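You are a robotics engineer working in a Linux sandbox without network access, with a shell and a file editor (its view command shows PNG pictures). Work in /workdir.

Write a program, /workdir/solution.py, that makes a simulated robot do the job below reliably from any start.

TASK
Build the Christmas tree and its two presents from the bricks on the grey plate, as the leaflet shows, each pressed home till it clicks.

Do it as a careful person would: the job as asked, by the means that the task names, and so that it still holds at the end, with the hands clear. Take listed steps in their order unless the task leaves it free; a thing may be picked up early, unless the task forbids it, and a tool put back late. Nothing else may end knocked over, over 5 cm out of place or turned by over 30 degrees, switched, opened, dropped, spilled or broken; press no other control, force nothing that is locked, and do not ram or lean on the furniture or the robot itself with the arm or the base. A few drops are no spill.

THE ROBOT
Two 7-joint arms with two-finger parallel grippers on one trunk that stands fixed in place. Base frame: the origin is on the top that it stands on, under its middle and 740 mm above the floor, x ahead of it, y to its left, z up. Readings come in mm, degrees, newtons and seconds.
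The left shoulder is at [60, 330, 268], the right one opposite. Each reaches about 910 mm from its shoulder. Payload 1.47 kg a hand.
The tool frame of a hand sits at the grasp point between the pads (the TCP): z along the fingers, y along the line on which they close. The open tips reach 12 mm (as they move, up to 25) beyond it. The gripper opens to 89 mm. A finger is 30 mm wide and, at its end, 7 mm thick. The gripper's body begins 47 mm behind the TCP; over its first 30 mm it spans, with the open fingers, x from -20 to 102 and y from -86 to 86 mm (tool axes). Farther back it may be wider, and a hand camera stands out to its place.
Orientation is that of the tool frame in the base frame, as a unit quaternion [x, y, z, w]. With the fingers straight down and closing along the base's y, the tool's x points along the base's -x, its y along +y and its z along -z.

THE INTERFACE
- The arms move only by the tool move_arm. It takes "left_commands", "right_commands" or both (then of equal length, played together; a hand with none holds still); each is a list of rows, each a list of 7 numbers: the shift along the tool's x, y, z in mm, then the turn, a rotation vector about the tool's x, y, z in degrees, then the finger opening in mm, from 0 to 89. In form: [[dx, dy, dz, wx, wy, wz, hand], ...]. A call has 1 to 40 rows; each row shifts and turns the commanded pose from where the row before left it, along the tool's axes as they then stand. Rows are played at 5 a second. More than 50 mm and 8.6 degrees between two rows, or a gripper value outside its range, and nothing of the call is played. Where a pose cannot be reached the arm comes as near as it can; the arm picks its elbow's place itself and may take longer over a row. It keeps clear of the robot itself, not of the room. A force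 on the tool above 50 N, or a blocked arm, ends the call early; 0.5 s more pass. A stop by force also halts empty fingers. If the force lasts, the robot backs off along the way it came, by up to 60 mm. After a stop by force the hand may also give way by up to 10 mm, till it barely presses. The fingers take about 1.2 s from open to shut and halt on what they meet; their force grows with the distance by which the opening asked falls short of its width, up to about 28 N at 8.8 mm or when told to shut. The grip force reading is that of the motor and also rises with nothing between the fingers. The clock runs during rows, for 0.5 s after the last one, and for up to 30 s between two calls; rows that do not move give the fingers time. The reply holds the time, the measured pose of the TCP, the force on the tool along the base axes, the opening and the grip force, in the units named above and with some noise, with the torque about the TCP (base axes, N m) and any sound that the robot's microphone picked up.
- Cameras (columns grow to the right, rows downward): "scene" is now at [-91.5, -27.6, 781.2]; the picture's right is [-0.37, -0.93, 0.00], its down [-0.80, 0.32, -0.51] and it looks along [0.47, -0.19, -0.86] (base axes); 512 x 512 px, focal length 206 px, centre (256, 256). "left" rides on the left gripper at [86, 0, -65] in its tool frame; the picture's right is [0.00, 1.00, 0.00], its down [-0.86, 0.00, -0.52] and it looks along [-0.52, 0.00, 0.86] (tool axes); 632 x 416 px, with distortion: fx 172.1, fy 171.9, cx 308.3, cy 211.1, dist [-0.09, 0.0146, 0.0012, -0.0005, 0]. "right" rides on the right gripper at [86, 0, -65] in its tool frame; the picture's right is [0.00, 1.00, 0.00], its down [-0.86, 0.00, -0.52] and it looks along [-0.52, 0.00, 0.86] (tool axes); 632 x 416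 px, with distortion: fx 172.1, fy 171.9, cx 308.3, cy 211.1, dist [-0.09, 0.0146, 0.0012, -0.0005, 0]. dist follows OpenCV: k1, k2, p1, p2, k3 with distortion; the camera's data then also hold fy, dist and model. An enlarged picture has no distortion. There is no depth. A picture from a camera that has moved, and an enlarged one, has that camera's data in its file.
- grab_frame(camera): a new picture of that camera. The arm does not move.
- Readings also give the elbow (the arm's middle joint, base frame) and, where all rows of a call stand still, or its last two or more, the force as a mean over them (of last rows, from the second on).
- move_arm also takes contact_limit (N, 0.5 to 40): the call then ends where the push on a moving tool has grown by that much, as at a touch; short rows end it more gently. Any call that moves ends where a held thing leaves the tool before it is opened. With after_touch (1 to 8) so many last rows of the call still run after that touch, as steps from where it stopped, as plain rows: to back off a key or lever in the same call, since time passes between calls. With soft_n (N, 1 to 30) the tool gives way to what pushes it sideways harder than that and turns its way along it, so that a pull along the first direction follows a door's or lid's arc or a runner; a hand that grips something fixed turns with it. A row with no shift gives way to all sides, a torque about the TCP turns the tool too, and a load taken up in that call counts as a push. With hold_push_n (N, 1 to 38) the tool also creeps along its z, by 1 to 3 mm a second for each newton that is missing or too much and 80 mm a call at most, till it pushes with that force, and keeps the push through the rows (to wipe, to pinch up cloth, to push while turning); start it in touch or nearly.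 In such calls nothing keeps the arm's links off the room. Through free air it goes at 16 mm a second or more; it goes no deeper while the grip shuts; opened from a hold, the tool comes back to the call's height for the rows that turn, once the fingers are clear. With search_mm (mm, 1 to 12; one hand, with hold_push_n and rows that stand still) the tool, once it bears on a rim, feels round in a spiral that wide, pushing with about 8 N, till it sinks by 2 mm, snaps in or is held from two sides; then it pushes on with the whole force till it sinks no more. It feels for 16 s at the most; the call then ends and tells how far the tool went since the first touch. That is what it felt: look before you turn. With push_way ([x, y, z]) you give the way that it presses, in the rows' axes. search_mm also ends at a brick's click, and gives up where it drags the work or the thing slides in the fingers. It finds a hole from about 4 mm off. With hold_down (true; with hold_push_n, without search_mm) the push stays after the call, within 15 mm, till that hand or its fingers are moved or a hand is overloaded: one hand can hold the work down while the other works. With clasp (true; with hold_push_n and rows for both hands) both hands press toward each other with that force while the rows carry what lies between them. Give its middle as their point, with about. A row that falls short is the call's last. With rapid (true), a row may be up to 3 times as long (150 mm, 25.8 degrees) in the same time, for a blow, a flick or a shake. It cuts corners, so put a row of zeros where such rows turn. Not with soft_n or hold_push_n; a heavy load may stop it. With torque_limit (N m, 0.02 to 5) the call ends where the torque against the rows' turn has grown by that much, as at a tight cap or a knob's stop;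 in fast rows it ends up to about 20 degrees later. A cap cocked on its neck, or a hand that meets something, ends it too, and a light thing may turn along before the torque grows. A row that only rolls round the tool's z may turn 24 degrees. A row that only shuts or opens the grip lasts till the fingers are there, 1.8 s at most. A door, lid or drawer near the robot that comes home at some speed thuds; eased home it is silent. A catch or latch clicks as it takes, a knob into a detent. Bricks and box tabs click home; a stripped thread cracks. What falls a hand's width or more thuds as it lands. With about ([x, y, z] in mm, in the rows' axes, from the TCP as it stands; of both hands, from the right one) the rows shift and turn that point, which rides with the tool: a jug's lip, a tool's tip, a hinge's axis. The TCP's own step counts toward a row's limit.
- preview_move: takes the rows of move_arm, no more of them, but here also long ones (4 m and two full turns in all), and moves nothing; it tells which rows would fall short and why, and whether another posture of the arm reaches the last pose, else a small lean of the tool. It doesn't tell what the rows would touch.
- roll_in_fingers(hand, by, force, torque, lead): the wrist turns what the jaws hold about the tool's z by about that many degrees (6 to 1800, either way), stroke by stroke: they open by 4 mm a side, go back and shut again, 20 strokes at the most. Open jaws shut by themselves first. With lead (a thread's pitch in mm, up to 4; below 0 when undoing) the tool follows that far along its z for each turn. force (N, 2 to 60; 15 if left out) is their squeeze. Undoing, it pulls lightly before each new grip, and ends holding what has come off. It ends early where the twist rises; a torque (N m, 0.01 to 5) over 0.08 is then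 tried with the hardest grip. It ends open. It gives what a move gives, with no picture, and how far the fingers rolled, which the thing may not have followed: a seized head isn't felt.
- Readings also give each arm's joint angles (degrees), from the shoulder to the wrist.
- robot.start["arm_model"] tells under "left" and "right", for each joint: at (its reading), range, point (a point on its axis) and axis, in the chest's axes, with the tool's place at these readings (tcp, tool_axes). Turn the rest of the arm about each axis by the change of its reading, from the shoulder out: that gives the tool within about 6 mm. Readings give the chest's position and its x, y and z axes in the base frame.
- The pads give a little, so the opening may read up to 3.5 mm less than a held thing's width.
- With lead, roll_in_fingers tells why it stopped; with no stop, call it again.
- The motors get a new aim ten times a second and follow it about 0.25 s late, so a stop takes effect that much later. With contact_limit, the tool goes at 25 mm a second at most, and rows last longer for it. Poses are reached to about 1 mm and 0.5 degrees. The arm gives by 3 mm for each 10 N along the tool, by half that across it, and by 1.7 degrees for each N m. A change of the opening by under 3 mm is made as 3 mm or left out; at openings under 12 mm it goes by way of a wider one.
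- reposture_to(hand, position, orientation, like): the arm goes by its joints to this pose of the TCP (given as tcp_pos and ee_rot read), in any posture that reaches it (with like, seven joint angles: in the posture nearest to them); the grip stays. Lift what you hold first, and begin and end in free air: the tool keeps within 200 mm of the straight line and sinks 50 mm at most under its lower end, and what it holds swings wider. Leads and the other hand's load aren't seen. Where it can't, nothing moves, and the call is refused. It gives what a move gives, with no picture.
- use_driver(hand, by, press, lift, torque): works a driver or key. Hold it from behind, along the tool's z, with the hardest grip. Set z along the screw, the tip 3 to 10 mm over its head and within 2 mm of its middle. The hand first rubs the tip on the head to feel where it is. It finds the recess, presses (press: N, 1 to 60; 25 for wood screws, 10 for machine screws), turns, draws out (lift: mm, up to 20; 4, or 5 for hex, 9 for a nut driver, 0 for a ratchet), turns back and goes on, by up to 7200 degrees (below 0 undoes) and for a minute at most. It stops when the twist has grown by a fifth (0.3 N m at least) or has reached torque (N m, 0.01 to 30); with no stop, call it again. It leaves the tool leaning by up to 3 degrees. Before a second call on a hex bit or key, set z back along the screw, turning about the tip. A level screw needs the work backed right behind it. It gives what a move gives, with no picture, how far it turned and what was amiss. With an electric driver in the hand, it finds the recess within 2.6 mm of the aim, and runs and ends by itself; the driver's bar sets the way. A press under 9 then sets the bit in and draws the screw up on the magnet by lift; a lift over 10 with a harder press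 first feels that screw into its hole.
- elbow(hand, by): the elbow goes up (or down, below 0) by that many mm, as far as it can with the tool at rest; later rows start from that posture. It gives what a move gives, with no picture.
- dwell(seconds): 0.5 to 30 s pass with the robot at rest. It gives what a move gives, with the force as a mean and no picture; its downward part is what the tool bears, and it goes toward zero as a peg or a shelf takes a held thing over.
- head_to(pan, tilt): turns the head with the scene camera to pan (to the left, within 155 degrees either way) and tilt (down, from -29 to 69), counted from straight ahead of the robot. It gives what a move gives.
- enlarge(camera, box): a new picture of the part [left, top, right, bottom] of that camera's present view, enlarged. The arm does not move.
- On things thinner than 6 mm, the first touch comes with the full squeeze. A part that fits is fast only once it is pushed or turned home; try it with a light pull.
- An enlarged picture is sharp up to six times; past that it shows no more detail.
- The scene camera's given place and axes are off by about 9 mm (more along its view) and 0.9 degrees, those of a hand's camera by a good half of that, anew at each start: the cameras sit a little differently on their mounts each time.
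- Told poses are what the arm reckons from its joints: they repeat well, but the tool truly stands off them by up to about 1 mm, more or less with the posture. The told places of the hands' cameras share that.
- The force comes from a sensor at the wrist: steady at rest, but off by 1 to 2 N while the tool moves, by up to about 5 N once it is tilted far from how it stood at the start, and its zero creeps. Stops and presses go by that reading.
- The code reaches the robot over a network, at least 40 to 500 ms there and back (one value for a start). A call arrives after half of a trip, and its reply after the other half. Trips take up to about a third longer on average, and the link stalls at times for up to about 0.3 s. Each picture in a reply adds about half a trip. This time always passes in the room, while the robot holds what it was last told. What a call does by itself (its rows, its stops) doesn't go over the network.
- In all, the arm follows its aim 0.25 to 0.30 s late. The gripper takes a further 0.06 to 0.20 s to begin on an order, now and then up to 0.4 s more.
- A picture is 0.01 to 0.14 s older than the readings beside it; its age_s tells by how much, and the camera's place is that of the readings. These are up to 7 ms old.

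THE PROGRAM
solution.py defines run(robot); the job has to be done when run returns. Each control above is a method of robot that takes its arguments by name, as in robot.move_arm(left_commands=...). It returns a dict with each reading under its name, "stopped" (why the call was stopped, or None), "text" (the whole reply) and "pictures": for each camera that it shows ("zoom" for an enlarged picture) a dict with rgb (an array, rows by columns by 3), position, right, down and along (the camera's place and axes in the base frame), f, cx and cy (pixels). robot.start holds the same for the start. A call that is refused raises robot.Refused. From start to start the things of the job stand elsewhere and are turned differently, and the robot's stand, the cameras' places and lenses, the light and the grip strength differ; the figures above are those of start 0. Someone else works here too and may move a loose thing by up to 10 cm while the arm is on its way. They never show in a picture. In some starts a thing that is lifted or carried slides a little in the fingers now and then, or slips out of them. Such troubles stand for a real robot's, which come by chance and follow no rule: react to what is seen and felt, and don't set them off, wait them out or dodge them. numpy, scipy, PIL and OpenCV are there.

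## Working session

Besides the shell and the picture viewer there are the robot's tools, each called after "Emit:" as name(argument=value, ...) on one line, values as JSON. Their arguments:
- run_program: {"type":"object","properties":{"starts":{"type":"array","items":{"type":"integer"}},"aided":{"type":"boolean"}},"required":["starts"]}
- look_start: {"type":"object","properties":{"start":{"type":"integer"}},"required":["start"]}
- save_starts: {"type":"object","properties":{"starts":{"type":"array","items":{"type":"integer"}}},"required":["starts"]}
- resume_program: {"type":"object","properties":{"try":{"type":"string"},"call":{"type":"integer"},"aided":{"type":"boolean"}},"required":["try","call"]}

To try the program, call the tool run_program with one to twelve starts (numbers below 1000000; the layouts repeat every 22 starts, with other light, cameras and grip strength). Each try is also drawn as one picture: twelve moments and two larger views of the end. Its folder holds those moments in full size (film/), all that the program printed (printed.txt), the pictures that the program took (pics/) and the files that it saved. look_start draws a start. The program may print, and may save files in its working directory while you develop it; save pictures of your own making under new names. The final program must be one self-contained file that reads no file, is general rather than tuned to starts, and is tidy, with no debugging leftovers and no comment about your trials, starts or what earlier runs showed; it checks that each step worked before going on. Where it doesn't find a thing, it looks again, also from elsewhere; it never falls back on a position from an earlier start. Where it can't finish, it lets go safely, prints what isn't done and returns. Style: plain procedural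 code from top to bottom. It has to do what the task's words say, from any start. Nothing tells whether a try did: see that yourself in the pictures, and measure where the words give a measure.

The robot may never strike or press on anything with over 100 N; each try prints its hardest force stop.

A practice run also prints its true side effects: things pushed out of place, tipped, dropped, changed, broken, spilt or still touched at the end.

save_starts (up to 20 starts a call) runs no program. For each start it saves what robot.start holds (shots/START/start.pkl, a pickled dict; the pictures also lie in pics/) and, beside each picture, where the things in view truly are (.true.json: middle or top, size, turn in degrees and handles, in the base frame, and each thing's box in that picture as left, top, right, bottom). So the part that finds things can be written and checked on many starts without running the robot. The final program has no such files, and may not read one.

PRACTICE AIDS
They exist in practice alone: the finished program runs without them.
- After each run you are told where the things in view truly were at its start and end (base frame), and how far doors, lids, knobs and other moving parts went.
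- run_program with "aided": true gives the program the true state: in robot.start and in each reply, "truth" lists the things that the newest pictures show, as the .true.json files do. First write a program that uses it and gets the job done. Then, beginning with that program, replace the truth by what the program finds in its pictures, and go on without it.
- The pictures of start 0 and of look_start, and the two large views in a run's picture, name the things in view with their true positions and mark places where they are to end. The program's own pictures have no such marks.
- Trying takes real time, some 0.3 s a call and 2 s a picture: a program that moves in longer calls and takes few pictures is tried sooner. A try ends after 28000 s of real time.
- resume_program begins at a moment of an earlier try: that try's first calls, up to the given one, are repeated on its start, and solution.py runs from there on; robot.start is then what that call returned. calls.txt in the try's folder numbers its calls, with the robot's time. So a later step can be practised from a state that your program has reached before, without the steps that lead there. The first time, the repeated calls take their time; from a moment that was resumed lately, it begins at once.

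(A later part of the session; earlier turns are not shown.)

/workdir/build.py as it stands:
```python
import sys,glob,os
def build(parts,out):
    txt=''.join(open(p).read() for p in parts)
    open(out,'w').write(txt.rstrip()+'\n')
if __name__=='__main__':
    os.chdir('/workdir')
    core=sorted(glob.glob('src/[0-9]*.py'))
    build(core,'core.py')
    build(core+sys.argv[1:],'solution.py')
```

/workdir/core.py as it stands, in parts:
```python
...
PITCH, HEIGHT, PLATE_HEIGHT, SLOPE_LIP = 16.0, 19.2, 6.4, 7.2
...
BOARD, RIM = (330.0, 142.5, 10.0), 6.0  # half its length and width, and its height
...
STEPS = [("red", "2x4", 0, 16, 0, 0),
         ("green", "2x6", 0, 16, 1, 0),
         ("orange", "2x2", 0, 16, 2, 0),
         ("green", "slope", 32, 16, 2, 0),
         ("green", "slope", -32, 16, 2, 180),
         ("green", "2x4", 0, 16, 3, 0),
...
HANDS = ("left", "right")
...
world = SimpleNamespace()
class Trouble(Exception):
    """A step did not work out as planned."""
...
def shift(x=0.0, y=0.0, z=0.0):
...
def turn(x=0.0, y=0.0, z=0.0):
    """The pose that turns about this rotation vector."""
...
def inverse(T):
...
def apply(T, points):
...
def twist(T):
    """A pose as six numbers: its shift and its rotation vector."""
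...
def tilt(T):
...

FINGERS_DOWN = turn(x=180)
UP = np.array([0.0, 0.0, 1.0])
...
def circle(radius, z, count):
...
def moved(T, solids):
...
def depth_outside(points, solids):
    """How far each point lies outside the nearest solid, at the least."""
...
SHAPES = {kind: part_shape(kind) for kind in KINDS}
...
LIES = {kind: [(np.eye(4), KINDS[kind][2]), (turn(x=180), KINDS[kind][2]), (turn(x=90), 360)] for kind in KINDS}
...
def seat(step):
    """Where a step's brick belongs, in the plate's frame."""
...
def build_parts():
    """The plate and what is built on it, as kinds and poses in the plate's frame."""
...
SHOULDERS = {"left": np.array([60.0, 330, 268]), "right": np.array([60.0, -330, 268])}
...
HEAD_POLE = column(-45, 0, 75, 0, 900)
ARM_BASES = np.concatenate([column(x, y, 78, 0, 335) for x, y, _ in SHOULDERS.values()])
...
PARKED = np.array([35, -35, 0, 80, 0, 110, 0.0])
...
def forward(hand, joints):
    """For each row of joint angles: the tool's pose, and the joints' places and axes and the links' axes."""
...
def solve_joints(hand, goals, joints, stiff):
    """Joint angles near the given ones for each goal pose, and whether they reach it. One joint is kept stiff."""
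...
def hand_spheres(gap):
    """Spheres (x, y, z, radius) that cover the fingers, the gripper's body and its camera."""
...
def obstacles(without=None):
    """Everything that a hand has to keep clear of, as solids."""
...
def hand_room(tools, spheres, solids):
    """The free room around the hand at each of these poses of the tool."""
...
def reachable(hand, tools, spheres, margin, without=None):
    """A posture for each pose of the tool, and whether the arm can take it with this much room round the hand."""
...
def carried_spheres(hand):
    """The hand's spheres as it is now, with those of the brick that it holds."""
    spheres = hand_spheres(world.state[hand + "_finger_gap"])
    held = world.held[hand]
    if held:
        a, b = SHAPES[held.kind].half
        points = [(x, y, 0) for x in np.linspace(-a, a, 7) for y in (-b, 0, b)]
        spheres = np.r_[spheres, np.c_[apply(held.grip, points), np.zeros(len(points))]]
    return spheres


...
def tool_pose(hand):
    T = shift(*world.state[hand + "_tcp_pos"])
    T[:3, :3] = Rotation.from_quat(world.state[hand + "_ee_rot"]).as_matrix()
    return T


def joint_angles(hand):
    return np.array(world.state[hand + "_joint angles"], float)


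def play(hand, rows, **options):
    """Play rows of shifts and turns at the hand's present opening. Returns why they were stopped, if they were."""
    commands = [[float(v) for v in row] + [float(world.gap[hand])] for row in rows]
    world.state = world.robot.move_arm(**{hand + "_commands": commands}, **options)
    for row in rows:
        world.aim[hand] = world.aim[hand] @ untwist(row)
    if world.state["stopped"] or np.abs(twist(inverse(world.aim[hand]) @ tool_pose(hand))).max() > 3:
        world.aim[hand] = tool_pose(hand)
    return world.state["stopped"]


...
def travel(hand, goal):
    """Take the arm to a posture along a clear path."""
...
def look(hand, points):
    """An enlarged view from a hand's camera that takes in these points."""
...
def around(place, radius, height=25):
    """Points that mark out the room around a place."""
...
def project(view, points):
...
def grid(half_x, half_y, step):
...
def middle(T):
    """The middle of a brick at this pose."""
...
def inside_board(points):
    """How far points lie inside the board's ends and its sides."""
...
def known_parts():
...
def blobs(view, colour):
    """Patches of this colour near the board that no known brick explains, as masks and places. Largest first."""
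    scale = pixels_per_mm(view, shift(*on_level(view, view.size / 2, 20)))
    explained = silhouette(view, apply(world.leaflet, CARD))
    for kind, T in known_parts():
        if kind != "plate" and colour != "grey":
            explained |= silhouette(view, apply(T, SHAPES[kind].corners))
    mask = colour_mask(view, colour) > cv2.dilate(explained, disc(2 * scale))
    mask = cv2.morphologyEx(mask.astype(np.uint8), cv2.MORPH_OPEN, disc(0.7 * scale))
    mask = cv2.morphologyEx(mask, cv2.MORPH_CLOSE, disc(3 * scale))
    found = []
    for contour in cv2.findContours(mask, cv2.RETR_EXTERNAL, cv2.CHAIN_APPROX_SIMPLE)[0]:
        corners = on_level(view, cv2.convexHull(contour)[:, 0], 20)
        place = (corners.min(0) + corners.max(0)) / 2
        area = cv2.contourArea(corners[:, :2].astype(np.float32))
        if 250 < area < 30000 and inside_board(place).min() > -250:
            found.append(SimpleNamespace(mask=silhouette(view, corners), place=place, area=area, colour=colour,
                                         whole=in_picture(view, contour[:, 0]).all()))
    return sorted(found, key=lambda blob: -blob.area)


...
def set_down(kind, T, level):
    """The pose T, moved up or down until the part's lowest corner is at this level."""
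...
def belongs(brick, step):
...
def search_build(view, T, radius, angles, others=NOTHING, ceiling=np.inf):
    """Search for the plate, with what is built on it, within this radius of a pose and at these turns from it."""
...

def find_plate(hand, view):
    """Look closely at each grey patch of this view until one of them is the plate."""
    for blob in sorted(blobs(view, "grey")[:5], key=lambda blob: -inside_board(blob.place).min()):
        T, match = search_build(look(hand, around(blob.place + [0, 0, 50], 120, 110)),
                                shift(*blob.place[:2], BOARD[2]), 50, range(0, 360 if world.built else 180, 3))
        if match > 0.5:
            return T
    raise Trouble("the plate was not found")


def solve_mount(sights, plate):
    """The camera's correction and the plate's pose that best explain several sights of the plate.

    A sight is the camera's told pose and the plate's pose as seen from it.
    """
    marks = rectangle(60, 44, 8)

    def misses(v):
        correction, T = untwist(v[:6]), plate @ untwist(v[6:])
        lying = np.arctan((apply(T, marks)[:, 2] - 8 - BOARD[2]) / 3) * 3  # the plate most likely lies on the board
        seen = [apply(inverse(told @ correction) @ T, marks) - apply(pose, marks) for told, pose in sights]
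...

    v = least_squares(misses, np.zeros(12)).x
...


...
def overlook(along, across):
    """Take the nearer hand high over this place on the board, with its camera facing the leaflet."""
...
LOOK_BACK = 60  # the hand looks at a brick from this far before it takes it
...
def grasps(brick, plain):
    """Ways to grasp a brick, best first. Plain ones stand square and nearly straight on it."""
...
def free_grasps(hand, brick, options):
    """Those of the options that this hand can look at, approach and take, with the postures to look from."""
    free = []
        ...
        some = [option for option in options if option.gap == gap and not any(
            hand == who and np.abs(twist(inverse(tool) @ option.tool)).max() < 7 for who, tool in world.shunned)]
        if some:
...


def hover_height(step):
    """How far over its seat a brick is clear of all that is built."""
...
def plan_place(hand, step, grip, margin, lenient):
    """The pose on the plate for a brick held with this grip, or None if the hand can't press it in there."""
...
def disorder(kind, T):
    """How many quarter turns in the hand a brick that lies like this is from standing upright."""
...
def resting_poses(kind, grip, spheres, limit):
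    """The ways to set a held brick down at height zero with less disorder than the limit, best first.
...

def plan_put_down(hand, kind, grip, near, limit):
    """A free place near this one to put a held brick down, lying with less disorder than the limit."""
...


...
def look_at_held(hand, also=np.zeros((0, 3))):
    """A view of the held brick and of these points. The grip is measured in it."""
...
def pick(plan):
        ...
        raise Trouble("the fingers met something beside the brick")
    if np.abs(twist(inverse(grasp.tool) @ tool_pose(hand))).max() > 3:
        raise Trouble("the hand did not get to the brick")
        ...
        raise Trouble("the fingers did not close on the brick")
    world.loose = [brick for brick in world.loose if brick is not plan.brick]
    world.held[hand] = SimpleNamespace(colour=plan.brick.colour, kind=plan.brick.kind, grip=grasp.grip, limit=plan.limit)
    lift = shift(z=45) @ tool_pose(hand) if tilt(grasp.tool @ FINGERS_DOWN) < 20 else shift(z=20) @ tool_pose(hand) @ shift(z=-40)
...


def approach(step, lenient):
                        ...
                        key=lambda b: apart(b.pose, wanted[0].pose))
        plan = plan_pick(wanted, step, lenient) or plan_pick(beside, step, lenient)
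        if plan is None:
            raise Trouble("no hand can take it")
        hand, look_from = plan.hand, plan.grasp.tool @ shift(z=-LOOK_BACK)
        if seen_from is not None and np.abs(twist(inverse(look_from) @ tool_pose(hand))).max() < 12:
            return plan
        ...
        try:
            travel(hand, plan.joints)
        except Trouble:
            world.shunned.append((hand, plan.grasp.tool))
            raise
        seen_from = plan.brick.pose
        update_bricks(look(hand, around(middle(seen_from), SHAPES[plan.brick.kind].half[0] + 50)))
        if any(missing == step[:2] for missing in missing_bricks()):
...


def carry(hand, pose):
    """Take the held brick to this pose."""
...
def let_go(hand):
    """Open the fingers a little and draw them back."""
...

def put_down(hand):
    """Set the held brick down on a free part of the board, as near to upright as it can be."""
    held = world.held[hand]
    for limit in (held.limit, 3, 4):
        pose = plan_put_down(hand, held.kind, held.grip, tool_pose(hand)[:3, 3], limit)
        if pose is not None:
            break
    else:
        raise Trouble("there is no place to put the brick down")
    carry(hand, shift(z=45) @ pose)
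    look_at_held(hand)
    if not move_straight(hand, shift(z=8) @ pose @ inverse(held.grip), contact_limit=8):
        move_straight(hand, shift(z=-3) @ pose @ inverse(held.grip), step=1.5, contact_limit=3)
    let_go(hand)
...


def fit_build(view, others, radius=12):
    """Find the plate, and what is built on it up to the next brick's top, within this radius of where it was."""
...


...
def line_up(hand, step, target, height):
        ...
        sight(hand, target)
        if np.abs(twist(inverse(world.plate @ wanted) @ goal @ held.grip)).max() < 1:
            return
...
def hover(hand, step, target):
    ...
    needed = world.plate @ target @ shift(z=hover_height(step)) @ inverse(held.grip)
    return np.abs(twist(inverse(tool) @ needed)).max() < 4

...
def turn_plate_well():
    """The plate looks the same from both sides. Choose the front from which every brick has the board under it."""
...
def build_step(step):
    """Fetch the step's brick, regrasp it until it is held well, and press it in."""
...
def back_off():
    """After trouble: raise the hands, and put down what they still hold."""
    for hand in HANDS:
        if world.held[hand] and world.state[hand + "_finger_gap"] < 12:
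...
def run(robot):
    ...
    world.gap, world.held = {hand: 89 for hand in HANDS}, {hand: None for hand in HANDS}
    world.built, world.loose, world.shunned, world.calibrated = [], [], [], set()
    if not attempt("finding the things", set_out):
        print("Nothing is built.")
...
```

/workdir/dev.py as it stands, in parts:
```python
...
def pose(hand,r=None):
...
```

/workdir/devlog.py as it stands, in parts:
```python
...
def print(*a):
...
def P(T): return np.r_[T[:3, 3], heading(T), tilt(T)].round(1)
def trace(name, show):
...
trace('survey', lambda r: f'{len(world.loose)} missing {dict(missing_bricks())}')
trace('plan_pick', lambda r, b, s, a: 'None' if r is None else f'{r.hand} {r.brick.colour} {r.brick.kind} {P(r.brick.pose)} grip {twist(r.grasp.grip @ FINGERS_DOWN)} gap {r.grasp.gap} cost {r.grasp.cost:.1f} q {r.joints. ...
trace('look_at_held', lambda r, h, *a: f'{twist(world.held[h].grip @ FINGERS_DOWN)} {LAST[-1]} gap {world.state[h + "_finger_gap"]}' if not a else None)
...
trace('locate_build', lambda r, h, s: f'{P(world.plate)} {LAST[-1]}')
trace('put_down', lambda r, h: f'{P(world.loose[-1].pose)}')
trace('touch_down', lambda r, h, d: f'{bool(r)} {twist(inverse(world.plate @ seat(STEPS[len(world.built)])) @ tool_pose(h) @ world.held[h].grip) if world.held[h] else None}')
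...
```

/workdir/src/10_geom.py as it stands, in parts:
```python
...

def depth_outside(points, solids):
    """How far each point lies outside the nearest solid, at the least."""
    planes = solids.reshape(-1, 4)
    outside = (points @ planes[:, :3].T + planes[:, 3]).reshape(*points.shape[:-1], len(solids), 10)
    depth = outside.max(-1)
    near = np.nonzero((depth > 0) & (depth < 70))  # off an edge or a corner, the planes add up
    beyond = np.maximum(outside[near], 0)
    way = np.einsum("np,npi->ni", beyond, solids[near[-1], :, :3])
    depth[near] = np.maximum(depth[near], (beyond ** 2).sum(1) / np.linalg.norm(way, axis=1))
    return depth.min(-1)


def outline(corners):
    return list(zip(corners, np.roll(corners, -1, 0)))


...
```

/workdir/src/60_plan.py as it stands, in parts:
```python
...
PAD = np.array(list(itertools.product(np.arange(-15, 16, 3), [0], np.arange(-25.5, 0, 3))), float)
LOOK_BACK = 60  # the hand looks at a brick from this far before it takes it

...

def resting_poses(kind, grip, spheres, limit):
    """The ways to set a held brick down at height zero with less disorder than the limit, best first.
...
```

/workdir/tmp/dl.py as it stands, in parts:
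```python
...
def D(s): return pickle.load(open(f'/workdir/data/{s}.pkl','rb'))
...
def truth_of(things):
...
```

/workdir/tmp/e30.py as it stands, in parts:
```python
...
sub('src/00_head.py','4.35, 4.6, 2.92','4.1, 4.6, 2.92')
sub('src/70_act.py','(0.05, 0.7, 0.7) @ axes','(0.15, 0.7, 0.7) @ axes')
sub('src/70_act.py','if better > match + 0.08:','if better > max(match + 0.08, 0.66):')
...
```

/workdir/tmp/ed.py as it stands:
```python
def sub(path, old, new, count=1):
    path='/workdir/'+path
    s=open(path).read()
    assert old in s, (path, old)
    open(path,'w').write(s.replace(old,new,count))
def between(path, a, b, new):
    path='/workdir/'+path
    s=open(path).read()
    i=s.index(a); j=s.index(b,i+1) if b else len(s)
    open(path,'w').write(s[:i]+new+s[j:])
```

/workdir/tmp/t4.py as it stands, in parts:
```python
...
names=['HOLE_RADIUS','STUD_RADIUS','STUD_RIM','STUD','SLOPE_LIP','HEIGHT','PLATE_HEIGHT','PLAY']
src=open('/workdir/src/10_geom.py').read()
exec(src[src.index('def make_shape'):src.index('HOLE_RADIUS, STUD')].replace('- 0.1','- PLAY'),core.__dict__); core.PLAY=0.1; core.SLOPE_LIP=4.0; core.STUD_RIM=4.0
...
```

View /workdir/tmp/a.png

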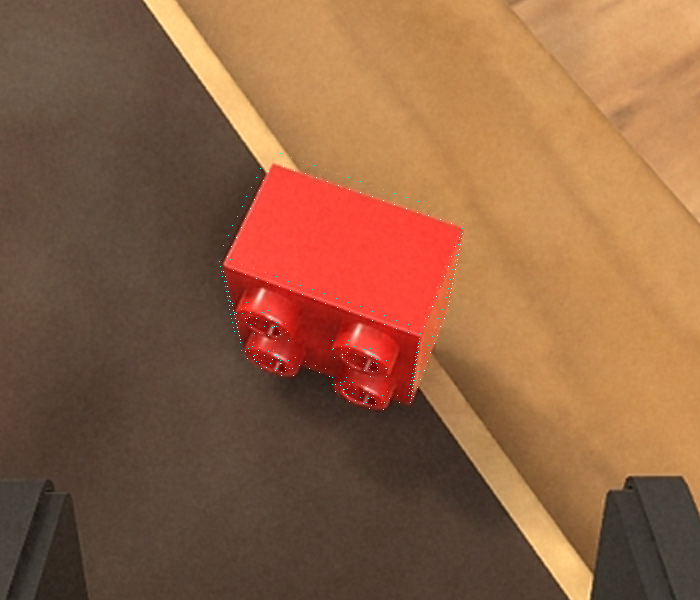

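```bash
cd /workdir && cat > tmp/e31.py <<'EOF'
import sys; sys.path.insert(0,'/workdir/tmp')
from ed import *
# plate finder
between('src/55_survey.py','def find_plate(','def solve_mount(','''def find_plate(hand, view):
    """Look closely at the palest patches of the board in this view until one of them is the plate."""
    places = apply(world.board, grid(BOARD[0], BOARD[1], 8) + BOARD[2] * UP)
    pixels = project(view, places[:, None] + np.r_[circle(20, 8, 8), circle(42, 8, 16)])
    x, y = np.clip(pixels, 0, view.size - 1).astype(int).transpose(2, 0, 1)
    paleness = np.maximum(2 * view.smooth.min(2) - view.smooth.max(2), 0)[y, x].mean(1)
    for _ in range(4):
        place = places[paleness.argmax()]
        T, match = search_build(look(hand, around(place + 50 * UP, 120, 110)), shift(*place), 50,
                                range(0, 360 if world.built else 180, 3))
        if match > 0.5:
            return T
        paleness[np.linalg.norm(places - place, axis=1) < 55] = -1
    raise Trouble("the plate was not found")


''')
sub('src/50_bricks.py','if kind != "plate" and colour != "grey":','if kind != "plate":')
sub('src/10_geom.py','''FINGERS_DOWN = turn(x=180)''','''def deviation(A, B):
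    """The largest of the six numbers by which two poses differ."""
    return np.abs(twist(inverse(A) @ B)).max()


FINGERS_DOWN = turn(x=180)''')
sub('src/30_move.py','np.abs(twist(inverse(world.aim[hand]) @ tool_pose(hand))).max() > 3','deviation(world.aim[hand], tool_pose(hand)) > 3')
sub('src/60_plan.py','np.abs(twist(inverse(tool) @ option.tool)).max() < 7','deviation(tool, option.tool) < 7')
sub('src/70_act.py','np.abs(twist(inverse(grasp.tool) @ tool_pose(hand))).max() > 3','deviation(grasp.tool, tool_pose(hand)) > 3')
sub('src/70_act.py','np.abs(twist(inverse(look_from) @ tool_pose(hand))).max() < 12','deviation(look_from, tool_pose(hand)) < 12')
sub('src/70_act.py','np.abs(twist(inverse(world.plate @ wanted) @ goal @ held.grip)).max() < 1','deviation(world.plate @ wanted, goal @ held.grip) < 1')
sub('src/70_act.py','np.abs(twist(inverse(tool) @ needed)).max() < 4','deviation(tool, needed) < 4')
between('src/60_plan.py','def plan_put_down(',None,'''def free_places(hand, kind, grip, limit):
    """Free places on the board, best first, to put a held brick down so that it has less disorder than the limit."""
    spheres = np.r_[hand_spheres(32), hand_spheres(46), hand_spheres(80)[:30:5]]
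    spots = apply(world.board, grid(BOARD[0] - 50, BOARD[1] - 45, 22) + BOARD[2] * UP)
    blocks = np.concatenate([moved(T, SHAPES[part].block) for part, T in known_parts()])
    room = depth_outside(spots + 4 * UP, blocks) - np.linalg.norm(SHAPES[kind].half)
    cost = (np.linalg.norm(spots - tool_pose(hand)[:3, 3], axis=1) / 4 - 4 * np.minimum(room, 35)
            + np.linalg.norm(spots - world.plate[:3, 3], axis=1) + 1000 * (room < 8))
    spots = spots[np.argsort(cost)[:max(1, np.sum(room >= 8))]]
    spots = np.r_[spots[:10], spots[10:110:4]]
    for rest in resting_poses(kind, grip, spheres, limit):
        poses = np.array([shift(*spot) @ turn(z=angle) @ rest for spot in spots for angle in range(0, 360, 30)])
        tools = poses @ inverse(grip)
        joints, fine = reachable(hand, tools, spheres, 0.9)
        for away in (shift(z=45) @ tools, tools @ shift(z=-LOOK_BACK)):
            fine[fine] = reachable(hand, away[fine], spheres, 8)[1]
        cost = (np.arange(len(poses)) // 12 + np.abs(joints - joint_angles(hand)).max(1) / 20
                + np.abs(joints[:, 6]) / 40)
        yield from poses[fine][np.argsort(cost[fine])]


def nearer_hands():
    return sorted(HANDS, key=lambda hand: np.linalg.norm(SHOULDERS[hand] - world.plate[:3, 3]))


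def plan_grasp(hand, brick, limit, lenient):
    """A plan to take a brick and put it down with less disorder than the limit or, with limit 0, to build it in."""
    step, failed = STEPS[len(world.built)], []
    if limit == 0 and not belongs(brick, step):
        return None
    for grasp, joints in free_grasps(hand, brick, grasps(brick, limit == 0)):
        if any(deviation(grasp.grip, grip) < 1 for grip in failed):
            continue
        if (plan_place(hand, step, grasp.grip, 2.5, lenient) if limit == 0 else
                next(free_places(hand, brick.kind, grasp.grip, limit), None)) is not None:
            return SimpleNamespace(hand=hand, brick=brick, grasp=grasp, joints=joints, limit=max(limit, 1))
        failed.append(grasp.grip)
    return None


def plan_pick(bricks, lenient):
    """A plan that builds one of these bricks in or turns it more upright, or else only takes it to a better place.

    Unless lenient, it rather regrasps than use the farther hand or lose sight of the seat.
    """
    ways = sorted(itertools.product(nearer_hands(), (0, 1)), key=lambda way: lenient and way[1])
    plans = (plan_grasp(hand, brick, disorder(brick.kind, brick.pose) + slack, lenient)
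             for hand, slack in ways for brick in bricks)
    return next(filter(None, plans), None)


def plan_put_down(hand):
    """The held brick as it is to lie on the board: if possible, where it can well be taken again."""
    held = world.held[hand]
    for limit in (held.limit, 3, 4):
        poses = [pose for pose in itertools.islice(free_places(hand, held.kind, held.grip, limit), 200)
                 if all(deviation(pose, used) > 12 for used in world.used_places)]
        bricks = [SimpleNamespace(colour=held.colour, kind=held.kind, pose=pose) for pose in poses[:12] + poses[12::9]]
        for taker, brick in itertools.product(nearer_hands(), bricks):
            if (not belongs(held, STEPS[len(world.built)])
                    or plan_grasp(taker, brick, disorder(brick.kind, brick.pose), True)):
                return brick
        if bricks:
            return bricks[0]
    raise Trouble("there is no place to put the brick down")
''')
sub('src/70_act.py','plan = plan_pick(wanted, step, lenient) or plan_pick(beside, step, lenient)\n        if plan is None:\n','plan = plan_pick(wanted, lenient) or plan_pick(beside, lenient)\n        if plan is None:\n            world.shunned.clear()\n')
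between('src/70_act.py','def put_down(','def fit_build(','''def put_down(hand):
    """Set the held brick down on a free part of the board, as near to upright as it can be."""
    held, brick = world.held[hand], plan_put_down(hand)
    world.used_places.append(brick.pose)
    carry(hand, shift(z=45) @ brick.pose)
    look_at_held(hand)
    if not move_straight(hand, shift(z=8) @ brick.pose @ inverse(held.grip), contact_limit=8):
        move_straight(hand, shift(z=-3) @ brick.pose @ inverse(held.grip), step=1.5, contact_limit=3)
    let_go(hand)
    world.loose.append(brick)


''')
sub('src/70_act.py','''        try:
            travel(hand, plan.joints)
        except Trouble:
            world.shunned.append((hand, plan.grasp.tool))
            raise
''','''        world.last_grasp = hand, plan.grasp.tool
        travel(hand, plan.joints)
''')
sub('src/70_act.py','''    world.loose = [brick for brick in world.loose if brick is not plan.brick]
''','''    world.loose, world.last_grasp = [brick for brick in world.loose if brick is not plan.brick], None
''')
sub('src/80_run.py','''    """After trouble: raise the hands, and put down what they still hold."""
''','''    """After trouble: shun the grasp that failed, raise the hands, and put down what they still hold."""
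    if world.last_grasp:
        world.shunned.append(world.last_grasp)
        world.last_grasp = None
''')
sub('src/80_run.py','''    world.built, world.loose, world.shunned, world.calibrated = [], [], [], set()
''','''    world.built, world.loose, world.calibrated = [], [], set()
    world.shunned, world.used_places, world.last_grasp = [], [], None
''')
sub('devlog.py',"lambda r, b, s, a: 'None' if r is None else f'{r.hand}","lambda r, b, a: 'None' if r is None else f'lim {r.limit} {r.hand}")
sub('devlog.py',"trace('put_down',","trace('plan_put_down', lambda r, h: f'{P(r.pose)}')\ntrace('put_down',")
EOF
python3 tmp/e31.py && python3 build.py devlog.py && cat > tmp/mc.py <<'EOF'
# planning-only Monte Carlo with a kinematic stand-in for the robot
import sys,time; sys.path.insert(0,'/workdir/tmp')
from dl import *
import core
MOUNT=shift(86,0,-65); MOUNT[:3,:3]=np.c_[[0,1,0],[-0.857,0,-0.515],[-0.515,0,0.857]]
def set_q(hand,q):
    T=forward(hand,q)[0][0]
    world.state[hand+'_joint angles']=list(q); world.state[hand+'_tcp_pos']=T[:3,3]; world.state[hand+'_ee_rot']=Rotation.from_matrix(T[:3,:3]).as_quat(); world.aim[hand]=T
def swing(hand,goal): set_q(hand,goal)
def move_straight(hand,goal,step=25,**k):
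    q,ok=solve_joints(hand,goal[None],joint_angles(hand),2)
    set_q(hand,q[0])
    if not ok[0] and deviation(goal,tool_pose(hand))>3: EV.append('short')
def set_gap(hand,gap):
    world.gap[hand]=gap; world.state[hand+'_finger_gap']=gap if gap else world.width
_pick=core.pick
def pick(plan):
    world.width=plan.grasp.width; EV.append(f'{plan.hand[0]}{disorder(plan.brick.kind,plan.brick.pose)}>{plan.limit}'+('' if belongs(plan.brick,STEPS[len(world.built)]) else 'n')); _pick(plan)
def hover(hand,step,target):
    carry(hand,world.plate@target@shift(z=hover_height(step))); return True
def place(hand,step,target):
    move_straight(hand,world.plate@target@inverse(world.held[hand].grip)); let_go(hand); return True
def finish(hand,step,c): world.built.append(step)
def survey(): overlook(0,-50)
EV=[]
for k,v in dict(swing=swing,move_straight=move_straight,set_gap=set_gap,pick=pick,hover=hover,place=place,finish=finish,survey=survey,look=lambda *a:None,look_at_held=lambda *a:None,update_bricks=lambda v:None,calibrate=lambda h:world.calibrated.add(h)).items(): setattr(core,k,v)
def init(s):
    w=truth_of(D(s)['truth']); vars(world).update(vars(w))
    if (inverse(world.board)@world.leaflet)[1,3]<0: world.board=world.board@turn(z=180)
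    for b in world.loose: b.pose[2,3]=max(b.pose[2,3],0)
    world.state={}; world.aim={}; world.mount={h:MOUNT for h in HANDS}; world.robot=SimpleNamespace(Refused=KeyError)
    for h in HANDS: set_q(h,PARKED); world.state[h+'_finger_gap']=89
    world.gap, world.held = {hand: 89 for hand in HANDS}, {hand: None for hand in HANDS}
    world.built,world.shunned,world.used_places,world.last_grasp,world.calibrated=[],[],[],None,set()
    turn_plate_well(); survey()
def do_step(step):
    for _ in range(5):
        try: core.build_step(step); return True
        except Trouble as e:
            EV.append(str(e)[:22])
            try: core.back_off(); survey()
            except Trouble as e: EV.append('B:'+str(e)[:22])
    return False
def scatter(brick,rng):
    rest=[b for b in world.loose if b is not brick]
    blocks=np.concatenate([moved(T,SHAPES[k].block) for k,T in [(k,world.plate@T) for k,T in build_parts()]+[(b.kind,b.pose) for b in rest]]+[ARM_BASES,HEAD_POLE,moved(world.leaflet,SHAPES['leaflet'].solids)])
    while True:
        u=rng.random(); p=(1-u)*brick.pose[:3,3]+u*world.plate[:3,3]+rng.normal(0,45,3)
        lies=LIES[brick.kind]; lie=lies[rng.integers(len(lies))][0]
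        ins=inside_board(p).min()
        if -20<ins<0: continue
        T=set_down(brick.kind,shift(*p)@turn(z=rng.uniform(0,360))@lie@shift(z=-HEIGHT/2),10*(ins>0))
        c=apply(T,SHAPES[brick.kind].corners); c=((c[:,None]+c)/2).reshape(-1,3)
        if depth_outside(c,blocks).min()>0.5: brick.pose=T; return
if __name__=='__main__':
    mode=sys.argv[1]
    if mode=='plain':
        for s in map(int,sys.argv[2:]):
            init(s); t=time.time(); out=[]
            for step in STEPS:
                EV.clear(); ok=do_step(step); out.append(','.join(EV))
                if not ok: out.append('FAILED'); break
            print(s,f'{time.time()-t:.0f}s',' | '.join(out).replace('0>1',''),flush=True)
    else:
        for seed in range(int(sys.argv[2]),int(sys.argv[3])):
            rng=np.random.default_rng(seed); s=rng.integers(22); k=rng.integers(12); init(s)
            for step in STEPS[:k]:
                world.loose.remove(next(b for b in world.loose if belongs(b,step))) if 0 else None
                b=next(b for b in world.loose if belongs(b,step)); world.loose=[o for o in world.loose if o is not b]; world.built.append(step)
            step=STEPS[k]; b=[b for b in world.loose if belongs(b,step)]
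            world.loose=[o for o in world.loose if not any(o is x for x in b[1:])]; b=b[0]
            core.missing_bricks=lambda: []
            scatter(b,rng); rel=(inverse(world.plate)@b.pose); p0=middle(b.pose); EV.clear(); t=time.time(); ok=do_step(step)
            print(seed,'L',s,'step',k,step[1],p0.round(),middle(rel)[:2].round(),f'{time.time()-t:.0f}s','ok' if ok else 'FAILED',','.join(EV)[:150],flush=True)
EOF
export OMP_NUM_THREADS=1 OPENBLAS_NUM_THREADS=1; (python3 tmp/mc.py plain $(seq 0 10) > tmp/p1.txt 2>&1 & python3 tmp/mc.py plain $(seq 11 21) > tmp/p2.txt 2>&1; wait); cat tmp/p1.txt tmp/p2.txt
```

```text
0 16s r | r | r | r | r | r | r | r | r | r,r | r | r
1 36s r,r | r | r | r | r | r | r | r | r,r | r,r | r | r
2 34s l | l | l | l | l | l | l | l | l,l | l,l | l | l,l
3 28s l,l | l | l | l | l | l | l | l | l | l,l | l | l
4 38s r,r | r | r | r | r | r | r | r,r | r,r | r,r | r | r
5 26s r,r | r | r | r | r | r | r | r | r | r,r | r | r
6 25s l,l | l | l | l | l | l | l | l | l | l | l | l,l
7 35s r,r | r | r | r | r | r | r | r | r,r | r,r | r | r
8 35s l,l | l | l | l | l | l,l | l | l | l | l | l | l,l
9 37s r | r | r | r | r | r | r | r | r,r | r,r | r | r
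10 26s r,r | r | r | r | r | r | r | r | r | r,r | r | r
11 26s r | r | r | r | r | r | r | r | r,r | r,r | r | r
12 8s r | r | r | r | r | r | r | r | r | r | r | r
13 34s l | l | l | l | l | l | l | l | l,l | l,l | l | l,l
14 30s l,l | l | l | l | l | l | l | l | l | l,l | l | l
15 25s l,l | l | l | l | l | l | l | l | l,l | l | l | l
16 20s l | l | l | l | l | l | l | l,l | r | l | l | l
17 32s r,r | r | r | r | r | r | r | r | r,r | r | r | r
18 27s r | r | r | r | r | r | r | r | r,r | r,r | r | r
19 31s l | l | l | l | l | l,l | l | l | l,l | l | l | l
20 44s l,l | l | l | l | l | l,l | l | l | l,l | l | l | l
21 32s r,r | r | r | r | r | r | r | r,r | r,r | r | r | r
```

```bash
cd /workdir && export OMP_NUM_THREADS=1 OPENBLAS_NUM_THREADS=1; (timeout 560 python3 tmp/mc.py drop 0 100 > tmp/p1.txt 2>&1 & timeout 560 python3 tmp/mc.py drop 100 200 > tmp/p2.txt 2>&1; wait); cat tmp/p1.txt tmp/p2.txt | wc -l; cat tmp/p1.txt tmp/p2.txt | awk '/FAILED|short|there|no hand|Trace|Error|could/ || length($NF)>28' | cut -c1-230; cat tmp/p1.txt tmp/p2.txt | grep -o ' [0-9]*s ' | tr -d 's ' | sort -n | awk '{a[NR]=$1} END{print a[int(NR/2)], a[int(NR*0.9)], a[NR]}'
```

```text
4
43 87 512
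```

```bash
cd /workdir && cat tmp/p1.txt tmp/p2.txt; export OMP_NUM_THREADS=1 OPENBLAS_NUM_THREADS=1; timeout 200 python3 -m cProfile -s cumtime tmp/mc.py drop 0 1 | head -32 | cut -c1-150
```

```text
0 L 18 step 7 slope [ 606. -147.   26.] [124.  59.] 512s ok r2>2,r1>1,r0>1
100 L 16 step 10 2x2 [593. -55.  26.] [-137.  -87.] 34s ok l1>1,l0>1
101 L 6 step 11 2x2 [353. 263.  24.] [165. -57.] 87s ok l3>3,l1>1,l0>1
102 L 9 step 1 2x6 [ 553. -378.   16.] [-126.  -83.] 43s ok r2>2,r1>1,r0>1
```

```bash
cd /workdir && export OMP_NUM_THREADS=1 OPENBLAS_NUM_THREADS=1; timeout 300 python3 -m cProfile -s cumtime tmp/mc.py drop 101 102 | head -40 | cut -c1-130 | tail -33
```

```text
        1    0.000    0.000  109.599  109.599 mc.py:1(<module>)
        1    0.000    0.000  109.059  109.059 mc.py:36(do_step)
        1    0.000    0.000  109.059  109.059 core.py:1481(build_step)
        8    0.055    0.007  107.617   13.452 core.py:1162(plan_grasp)
 2224/696    0.003    0.000   77.469    0.111 {built-in method builtins.next}
        3    0.000    0.000   76.802   25.601 core.py:1246(approach)
        6    0.000    0.000   76.310   12.718 core.py:1177(plan_pick)
       12    0.000    0.000   76.310    6.359 core.py:1183(<genexpr>)
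    39332    0.164    0.000   65.138    0.002 {built-in method builtins.any}
   898920    0.442    0.000   64.974    0.000 core.py:1168(<genexpr>)
   894467    2.121    0.000   64.548    0.000 core.py:109(deviation)
   894467   11.551    0.000   52.692    0.000 core.py:82(twist)
        8    0.272    0.034   34.436    4.304 core.py:1064(free_grasps)
    20171   14.573    0.001   32.213    0.002 core.py:142(depth_outside)
        2    0.000    0.000   32.042   16.021 core.py:1291(put_down)
        2    0.000    0.000   31.961   15.980 core.py:1188(plan_put_down)
      418    0.255    0.001   29.952    0.072 core.py:355(hand_room)
      249    0.034    0.000   27.050    0.109 core.py:375(reachable)
   900218   10.560    0.000   21.576    0.000 numeric.py:2373(isclose)
  4643815   19.161    0.000   19.161    0.000 {method 'reduce' of 'numpy.ufunc' objects}
   941800    0.347    0.000   13.367    0.000 {method 'max' of 'numpy.ndarray' objects}
   941907    0.227    0.000   13.021    0.000 _methods.py:41(_amax)
  1022225    0.584    0.000    9.527    0.000 core.py:74(inverse)
  3600914    3.241    0.000    8.916    0.000 fromnumeric.py:89(_wrapreduction_any_all)
  1022225    3.917    0.000    8.837    0.000 _linalg.py:557(inv)
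   912395    5.966    0.000    8.594    0.000 _index_tricks_impl.py:344(__getitem__)
  2700612    1.431    0.000    8.591    0.000 fromnumeric.py:2589(all)
      266    0.022    0.000    5.509    0.021 core.py:311(postures)
     2424    0.168    0.000    5.476    0.002 core.py:1137(free_places)
      290    1.442    0.005    5.334    0.018 core.py:292(solve_joints)
   900176    1.981    0.000    4.110    0.000 _linalg.py:2380(det)
  1800436    1.190    0.000    3.207    0.000 {method 'all' of 'numpy.generic' objects}
        8    0.610    0.076    3.086    0.386 core.py:1036(grasps)
```

```bash
cd /workdir && cat > tmp/e32.py <<'EOF'
import sys; sys.path.insert(0,'/workdir/tmp')
from ed import *
between('src/10_geom.py','def depth_outside(','def outline(','''def depth_outside(points, solids):
    """How far each point lies outside the nearest solid, at the least."""
    flat, solids = np.insert(points.reshape(-1, 3), 3, 1, axis=1).astype(np.float32), solids.astype(np.float32)
    least = np.full(len(flat), np.inf)
    for planes in solids:
        outside = planes @ flat.T
        depth = outside.max(0)
        near = np.flatnonzero((depth > 0.01) & (depth < np.minimum(least, 70)))
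        beyond = np.maximum(outside[:, near], 0)  # off an edge or a corner, the planes add up
        depth[near] = np.maximum(depth[near], (beyond ** 2).sum(0) / np.linalg.norm(planes[:, :3].T @ beyond, axis=0))
        least = np.minimum(least, depth)
    return least.reshape(points.shape[:-1])


''')
between('src/60_plan.py','def plan_grasp(','def plan_pick(','''def plan_grasp(hand, brick, limit, lenient):
    """A plan to take a brick and put it down with less disorder than the limit or, with limit 0, to build it in."""
    step, tried = STEPS[len(world.built)], set()
    if limit == 0 and not belongs(brick, step):
        return None
    options = [option for option in grasps(brick, limit == 0) if any(resting_poses(brick.kind, option.grip, limit))
               or limit == 0]
    for grasp, joints in free_grasps(hand, brick, options):
        grip = tuple(np.round(twist(grasp.grip) / 3))
        if grip not in tried and (plan_place(hand, step, grasp.grip, 2.5, lenient) if limit == 0 else
                                  next(free_places(hand, brick.kind, grasp.grip, limit), None)) is not None:
            return SimpleNamespace(hand=hand, brick=brick, grasp=grasp, joints=joints, limit=max(limit, 1))
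        tried.add(grip)
    return None


''')
sub('src/60_plan.py','''    options = [option for option in grasps(brick, limit == 0) if any(resting_poses(brick.kind, option.grip, limit))
               or limit == 0]
''','''    options = [option for option in grasps(brick, limit == 0)
               if limit == 0 or resting_poses(brick.kind, option.grip, limit)]
''')
between('src/60_plan.py','def resting_poses(','def free_places(','''def resting_poses(kind, grip, limit):
    """The ways to set a held brick down at height zero with less disorder than the limit, best first.

    A limit above 3 takes it as it hangs, as low as the fingers allow.
    """
    lies = [lie for lie in RESTS[:4 if kind == "slope" else 5] if disorder(kind, lie) < limit]
    poses = []
    for lie in sorted(lies, key=lambda lie: disorder(kind, lie)) if limit <= 3 else [FINGERS_DOWN @ grip]:
        if lie[2, :3] @ grip[2, :3] < -0.47:  # the fingers point down steeply enough
            rest = set_down(kind, turn(*twist(lie)[3:]) @ shift(z=-HEIGHT / 2), 0)
            lowest = (apply(rest @ inverse(grip), OPENING_HAND[:, :3])[:, 2] - OPENING_HAND[:, 3]).min()
            if lowest > 1 or limit > 3:
                poses.append(shift(z=max(0, 1 - lowest)) @ rest)
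    return poses


''')
sub('src/60_plan.py','''    spheres = np.r_[hand_spheres(32), hand_spheres(46), hand_spheres(80)[:30:5]]
    spots''','''    spots''')
sub('src/60_plan.py','resting_poses(kind, grip, spheres, limit):\n        poses','resting_poses(kind, grip, limit):\n        poses')
sub('src/60_plan.py','reachable(hand, tools, spheres, 0.9)','reachable(hand, tools, OPENING_HAND, 0.9)')
sub('src/60_plan.py','reachable(hand, away[fine], spheres, 8)','reachable(hand, away[fine], OPENING_HAND, 8)')
sub('src/60_plan.py','LOOK_BACK = 60','''OPENING_HAND = np.r_[hand_spheres(32), hand_spheres(46), hand_spheres(80)[:30:5]]
RESTS = [np.eye(4), turn(y=-90), turn(x=90), turn(x=-90), turn(y=90)]
LOOK_BACK = 60''')
EOF
python3 tmp/e32.py && python3 build.py devlog.py; export OMP_NUM_THREADS=1 OPENBLAS_NUM_THREADS=1; timeout 300 python3 -m cProfile -s cumtime tmp/mc.py drop 0 1 | head -30 | cut -c1-130
```

```text
0 L 18 step 7 slope [ 606. -147.   26.] [124.  59.] 7s ok r2>2,r1>1,r0>1
         7581985 function calls (7565488 primitive calls) in 7.272 seconds

   Ordered by: cumulative time

   ncalls  tottime  percall  cumtime  percall filename:lineno(function)
    515/1    0.004    0.000    7.273    7.273 {built-in method builtins.exec}
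        1    0.000    0.000    7.273    7.273 mc.py:1(<module>)
        1    0.000    0.000    6.655    6.655 mc.py:36(do_step)
        1    0.000    0.000    6.655    6.655 core.py:1486(build_step)
        9    0.067    0.007    5.718    0.635 core.py:1166(plan_grasp)
        3    0.000    0.000    4.141    1.380 core.py:1251(approach)
  108/104    0.000    0.000    3.853    0.037 {built-in method builtins.next}
        6    0.000    0.000    3.695    0.616 core.py:1182(plan_pick)
       12    0.001    0.000    3.695    0.308 core.py:1188(<genexpr>)
        9    0.635    0.071    3.402    0.378 core.py:1040(grasps)
        2    0.000    0.000    2.446    1.223 core.py:1296(put_down)
        2    0.000    0.000    2.354    1.177 core.py:1193(plan_put_down)
    17700    0.773    0.000    1.718    0.000 core.py:142(depth_outside)
      154    0.009    0.000    1.577    0.010 core.py:377(reachable)
       72    0.003    0.000    1.437    0.020 __init__.py:1(<module>)
      289    0.012    0.000    1.066    0.004 core.py:1142(free_places)
    97251    0.059    0.000    0.946    0.000 core.py:74(inverse)
      164    0.210    0.001    0.931    0.006 core.py:294(solve_joints)
      140    0.006    0.000    0.913    0.007 core.py:313(postures)
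    97251    0.381    0.000    0.877    0.000 _linalg.py:557(inv)
    33299    0.141    0.000    0.863    0.000 core.py:1126(resting_poses)
    80746    0.468    0.000    0.610    0.000 core.py:67(turn)
      356    0.022    0.000    0.596    0.002 core.py:357(hand_room)
     2950    0.418    0.000    0.593    0.000 core.py:276(forward)
```

```bash
cd /workdir && export OMP_NUM_THREADS=1 OPENBLAS_NUM_THREADS=1; (timeout 560 python3 tmp/mc.py drop 0 150 > tmp/p1.txt 2>&1 & timeout 560 python3 tmp/mc.py drop 150 300 > tmp/p2.txt 2>&1; wait); cat > tmp/mcs.sh <<'EOF'
cat tmp/p1.txt tmp/p2.txt | wc -l; cat tmp/p1.txt tmp/p2.txt | awk '/FAILED|short|there|no hand|Trace|Error|could/ || length($NF)>28' | sed 's/  */ /g' | cut -c1-190; cat tmp/p1.txt tmp/p2.txt | grep -o ' [0-9]*s ' | tr -d 's ' | sort -n | awk '{a[NR]=$1} END{print a[int(NR/2)], a[int(NR*0.9)], a[NR]}'
EOF
bash tmp/mcs.sh
```

```text
19
4 9 10
```

```bash
cd /workdir && cat tmp/p1.txt tmp/p2.txt | sed 's/  */ /g' | tail -22
```

```text
0 L 18 step 7 slope [ 606. -147. 26.] [124. 59.] 5s ok r2>2,r1>1,r0>1
1 L 10 step 6 slope [ 577. -188. 26.] [95. 18.] 9s ok r2>3,r2>2,r1>1,r0>1
2 L 18 step 3 slope [ 355. -321. 26.] [-127. -115.] 2s ok r1>1,r0>1
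3 L 17 step 1 2x6 [ 628. -281. 24.] [146. -75.] 7s ok r3>3,r1>1,r0>1
4 L 15 step 11 2x2 [496. 309. 20.] [ 22. -103.] 0s ok l0>1
5 L 14 step 9 round [ 538. -201. 24.] [-283. -32.] 7s ok l3>3,l1>1,l0>1
6 L 9 step 6 slope [ 604. -187. 24.] [ 14. -222.] 4s ok r3>3,r1>1,r0>1
7 L 20 step 7 slope [379. 149. 26.] [139. 57.] 9s ok l2>2,l1>1,l0>1
8 L 15 step 3 slope [651. 316. 26.] [-133. -110.] 4s ok l2>2,l1>1,l0>1
9 L 9 step 10 2x2 [ 250. -248. 26.] [138. 114.] 10s ok r1>2,r1>1,r0>1
10 L 17 step 11 2x2 [ 601. -326. 20.] [ 119. -120.] 0s ok r0>1
11 L 2 step 1 2x6 [462. 215. 24.] [-165. -29.] 5s ok l3>3,l1>1,l0>1
12 L 13 step 3 slope [662. 269. 24.] [-152. 62.] 5s ok l3>3,l1>1,l0>1
13 L 19 step 10 2x2 [ 529. -114. 26.] [-196. -23.] 2s ok l1>1,l0>1
14 L 3 step 9 round [ 454. -290. 10.] [-373. 70.] 1s ok l0>1
15 L 20 step 8 2x2 [653. 177. 20.] [-135. 29.] 0s ok l0>1
16 L 11 step 6 slope [ 604. -155. 26.] [122. 51.] 10s ok r2>2,r1>1,r0>1
17 L 16 step 10 2x2 [ 499. -148. 24.] [-230. 7.] 6s ok l3>3,l1>1,l0>1
18 L 19 step 4 slope [563. -28. 26.] [-110. -57.] 3s ok l1>1,l0>1
```

```bash
cd /workdir && export OMP_NUM_THREADS=1 OPENBLAS_NUM_THREADS=1; for s in 19 150; do timeout 40 python3 -c "
import faulthandler,sys,runpy; faulthandler.dump_traceback_later(25,exit=True); sys.argv=['mc','drop','$s','$((s+1))']; runpy.run_path('tmp/mc.py',run_name='__main__')" 2>&1 | grep -v runpy | head -12; done
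```

```text
Timeout (0:00:25)!
Thread 0x00007f8eb8768780 (most recent call first):
  File "/workdir/core.py", line 1134 in resting_poses
  File "/workdir/core.py", line 1172 in plan_grasp
  File "/workdir/core.py", line 1202 in plan_put_down
  File "/workdir/core.py", line 1298 in put_down
  File "/workdir/core.py", line 1503 in build_step
  File "tmp/mc.py", line 38 in do_step
  File "tmp/mc.py", line 73 in <module>
  File "<string>", line 2 in <module>
Timeout (0:00:25)!
Thread 0x00007f05870be780 (most recent call first):
  <invalid frame>
```

```bash
cd /workdir && export OMP_NUM_THREADS=1 OPENBLAS_NUM_THREADS=1; cat > tmp/c4.py <<'EOF'
import sys; sys.path.insert(0,'/workdir/tmp')
from mc import *
init(0); world.loose=[]
for kind in ('2x2','round','slope','2x4','2x6'):
    for i,(lie,_) in enumerate(LIES[kind]):
        b=SimpleNamespace(colour='x',kind=kind,pose=set_down(kind,shift(360,-260)@lie@shift(z=-HEIGHT/2),10))
        d=disorder(kind,b.pose); out={}
        G=grasps(b,False)
        tools=np.array([g.tool for g in G]); ok=np.array([hand_room(g.tool,np.r_[hand_spheres(g.gap),hand_spheres(g.width)],obstacles())[0]>1.5 for g in G[::3]])
        for g,o in zip(G[::3],ok):
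            if o:
                for r in resting_poses(kind,g.grip,3): out.setdefault((disorder(kind,r),tuple(r[2,:3].round().astype(int).tolist())),[]).append(round(tilt(g.tool@FINGERS_DOWN)))
        print(kind,i,b.pose[2,:3].round(1),'d',d,len(G),ok.sum(),{k:(len(v),min(v)) for k,v in sorted(out.items())})
EOF
python3 tmp/c4.py; sed -i 's/EV.clear(); t=time.time(); ok=do_step(step)/EV.clear(); t=time.time(); LIE=b.pose[2,:3].round(1); ok=(sys.argv[-1]=="dry") or do_step(step)/; s/p0.round(),/p0.round(),LIE,/' tmp/mc.py; python3 tmp/mc.py drop 19 20 dry; python3 tmp/mc.py drop 150 151 dry
```

```text
2x2 0 [0. 0. 1.] d 0 5184 1695 {(0, (0, 0, 1)): (1695, 0), (1, (-1, 0, 0)): (46, 30), (1, (0, -1, 0)): (50, 30), (1, (0, 1, 0)): (52, 30), (1, (1, 0, 0)): (45, 30)}
2x2 1 [ 0.  0. -1.] d 3 6704 2191 {(1, (-1, 0, 0)): (83, 30), (1, (0, -1, 0)): (85, 30), (1, (0, 1, 0)): (86, 30), (1, (1, 0, 0)): (66, 30)}
2x2 2 [0. 1. 0.] d 1 6720 2198 {(0, (0, 0, 1)): (9, 55), (1, (-1, 0, 0)): (83, 30), (1, (0, 1, 0)): (2198, 0), (1, (1, 0, 0)): (69, 30)}
round 0 [0. 0. 1.] d 0 5040 1647 {(0, (0, 0, 1)): (1647, 0), (1, (-1, 0, 0)): (40, 30), (1, (0, -1, 0)): (41, 30), (1, (0, 1, 0)): (41, 30), (1, (1, 0, 0)): (38, 30)}
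round 1 [ 0.  0. -1.] d 3 6600 2157 {(1, (-1, 0, 0)): (66, 30), (1, (0, -1, 0)): (73, 30), (1, (0, 1, 0)): (75, 30), (1, (1, 0, 0)): (65, 30)}
round 2 [0. 1. 0.] d 1 3356 1116 {(0, (0, 0, 1)): (5, 55), (1, (0, 1, 0)): (1116, 0)}
round 3 [0.7 0.7 0. ] d 1 3356 1115 {(0, (0, 0, 1)): (8, 55)}
slope 0 [0. 0. 1.] d 0 2120 692 {(0, (0, 0, 1)): (692, 0), (1, (1, 0, 0)): (12, 30)}
slope 1 [ 0.  0. -1.] d 3 3326 1078 {(1, (1, 0, 0)): (65, 30)}
slope 2 [0. 1. 0.] d 2 3326 1063 {(1, (1, 0, 0)): (79, 30), (2, (0, 1, 0)): (1063, 0)}
slope 3 [ 0. -1.  0.] d 2 3326 1065 {(1, (1, 0, 0)): (69, 30), (2, (0, -1, 0)): (1065, 0)}
slope 4 [1. 0. 0.] d 1 6660 2182 {(0, (0, 0, 1)): (3, 55), (1, (1, 0, 0)): (2182, 0), (2, (0, -1, 0)): (81, 30), (2, (0, 1, 0)): (84, 30)}
slope 5 [-0.6  0.  -0.8] d 3 2856 915 {}
2x4 0 [0. 0. 1.] d 0 5212 1690 {(0, (0, 0, 1)): (1489, 0), (1, (-1, 0, 0)): (217, 30), (1, (0, -1, 0)): (14, 30), (1, (0, 1, 0)): (10, 30), (1, (1, 0, 0)): (179, 30)}
2x4 1 [ 0.  0. -1.] d 3 6616 2141 {(1, (-1, 0, 0)): (314, 30), (1, (0, -1, 0)): (27, 30), (1, (0, 1, 0)): (25, 30), (1, (1, 0, 0)): (274, 30)}
2x4 2 [0. 1. 0.] d 1 6816 2196 {(1, (-1, 0, 0)): (337, 30), (1, (0, 1, 0)): (1979, 0), (1, (1, 0, 0)): (261, 30)}
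2x4 3 [-1.  0.  0.] d 1 6720 2240 {(0, (0, 0, 1)): (12, 55), (1, (-1, 0, 0)): (2240, 0), (1, (0, -1, 0)): (83, 30), (1, (0, 1, 0)): (88, 30)}
2x6 0 [0. 0. 1.] d 0 2964 963 {(0, (0, 0, 1)): (963, 0), (1, (-1, 0, 0)): (219, 30), (1, (1, 0, 0)): (192, 30)}
2x6 1 [ 0.  0. -1.] d 3 3744 1196 {(1, (-1, 0, 0)): (339, 30), (1, (1, 0, 0)): (275, 30)}
2x6 2 [0. 1. 0.] d 2 4128 1328 {(1, (-1, 0, 0)): (365, 30), (1, (1, 0, 0)): (298, 30), (2, (0, 1, 0)): (1328, 0)}
2x6 3 [-1.  0.  0.] d 1 6720 2240 {(0, (0, 0, 1)): (12, 55), (1, (-1, 0, 0)): (2240, 0), (2, (0, -1, 0)): (83, 30), (2, (0, 1, 0)): (88, 30)}
19 L 12 step 5 2x4 [495. -18.  26.] [0. 1. 0.] [ -38. -206.] 0s ok 
150 L 11 step 0 2x4 [ 252. -111.   26.] [0. 1. 0.] [-230.   95.] 0s ok 
```

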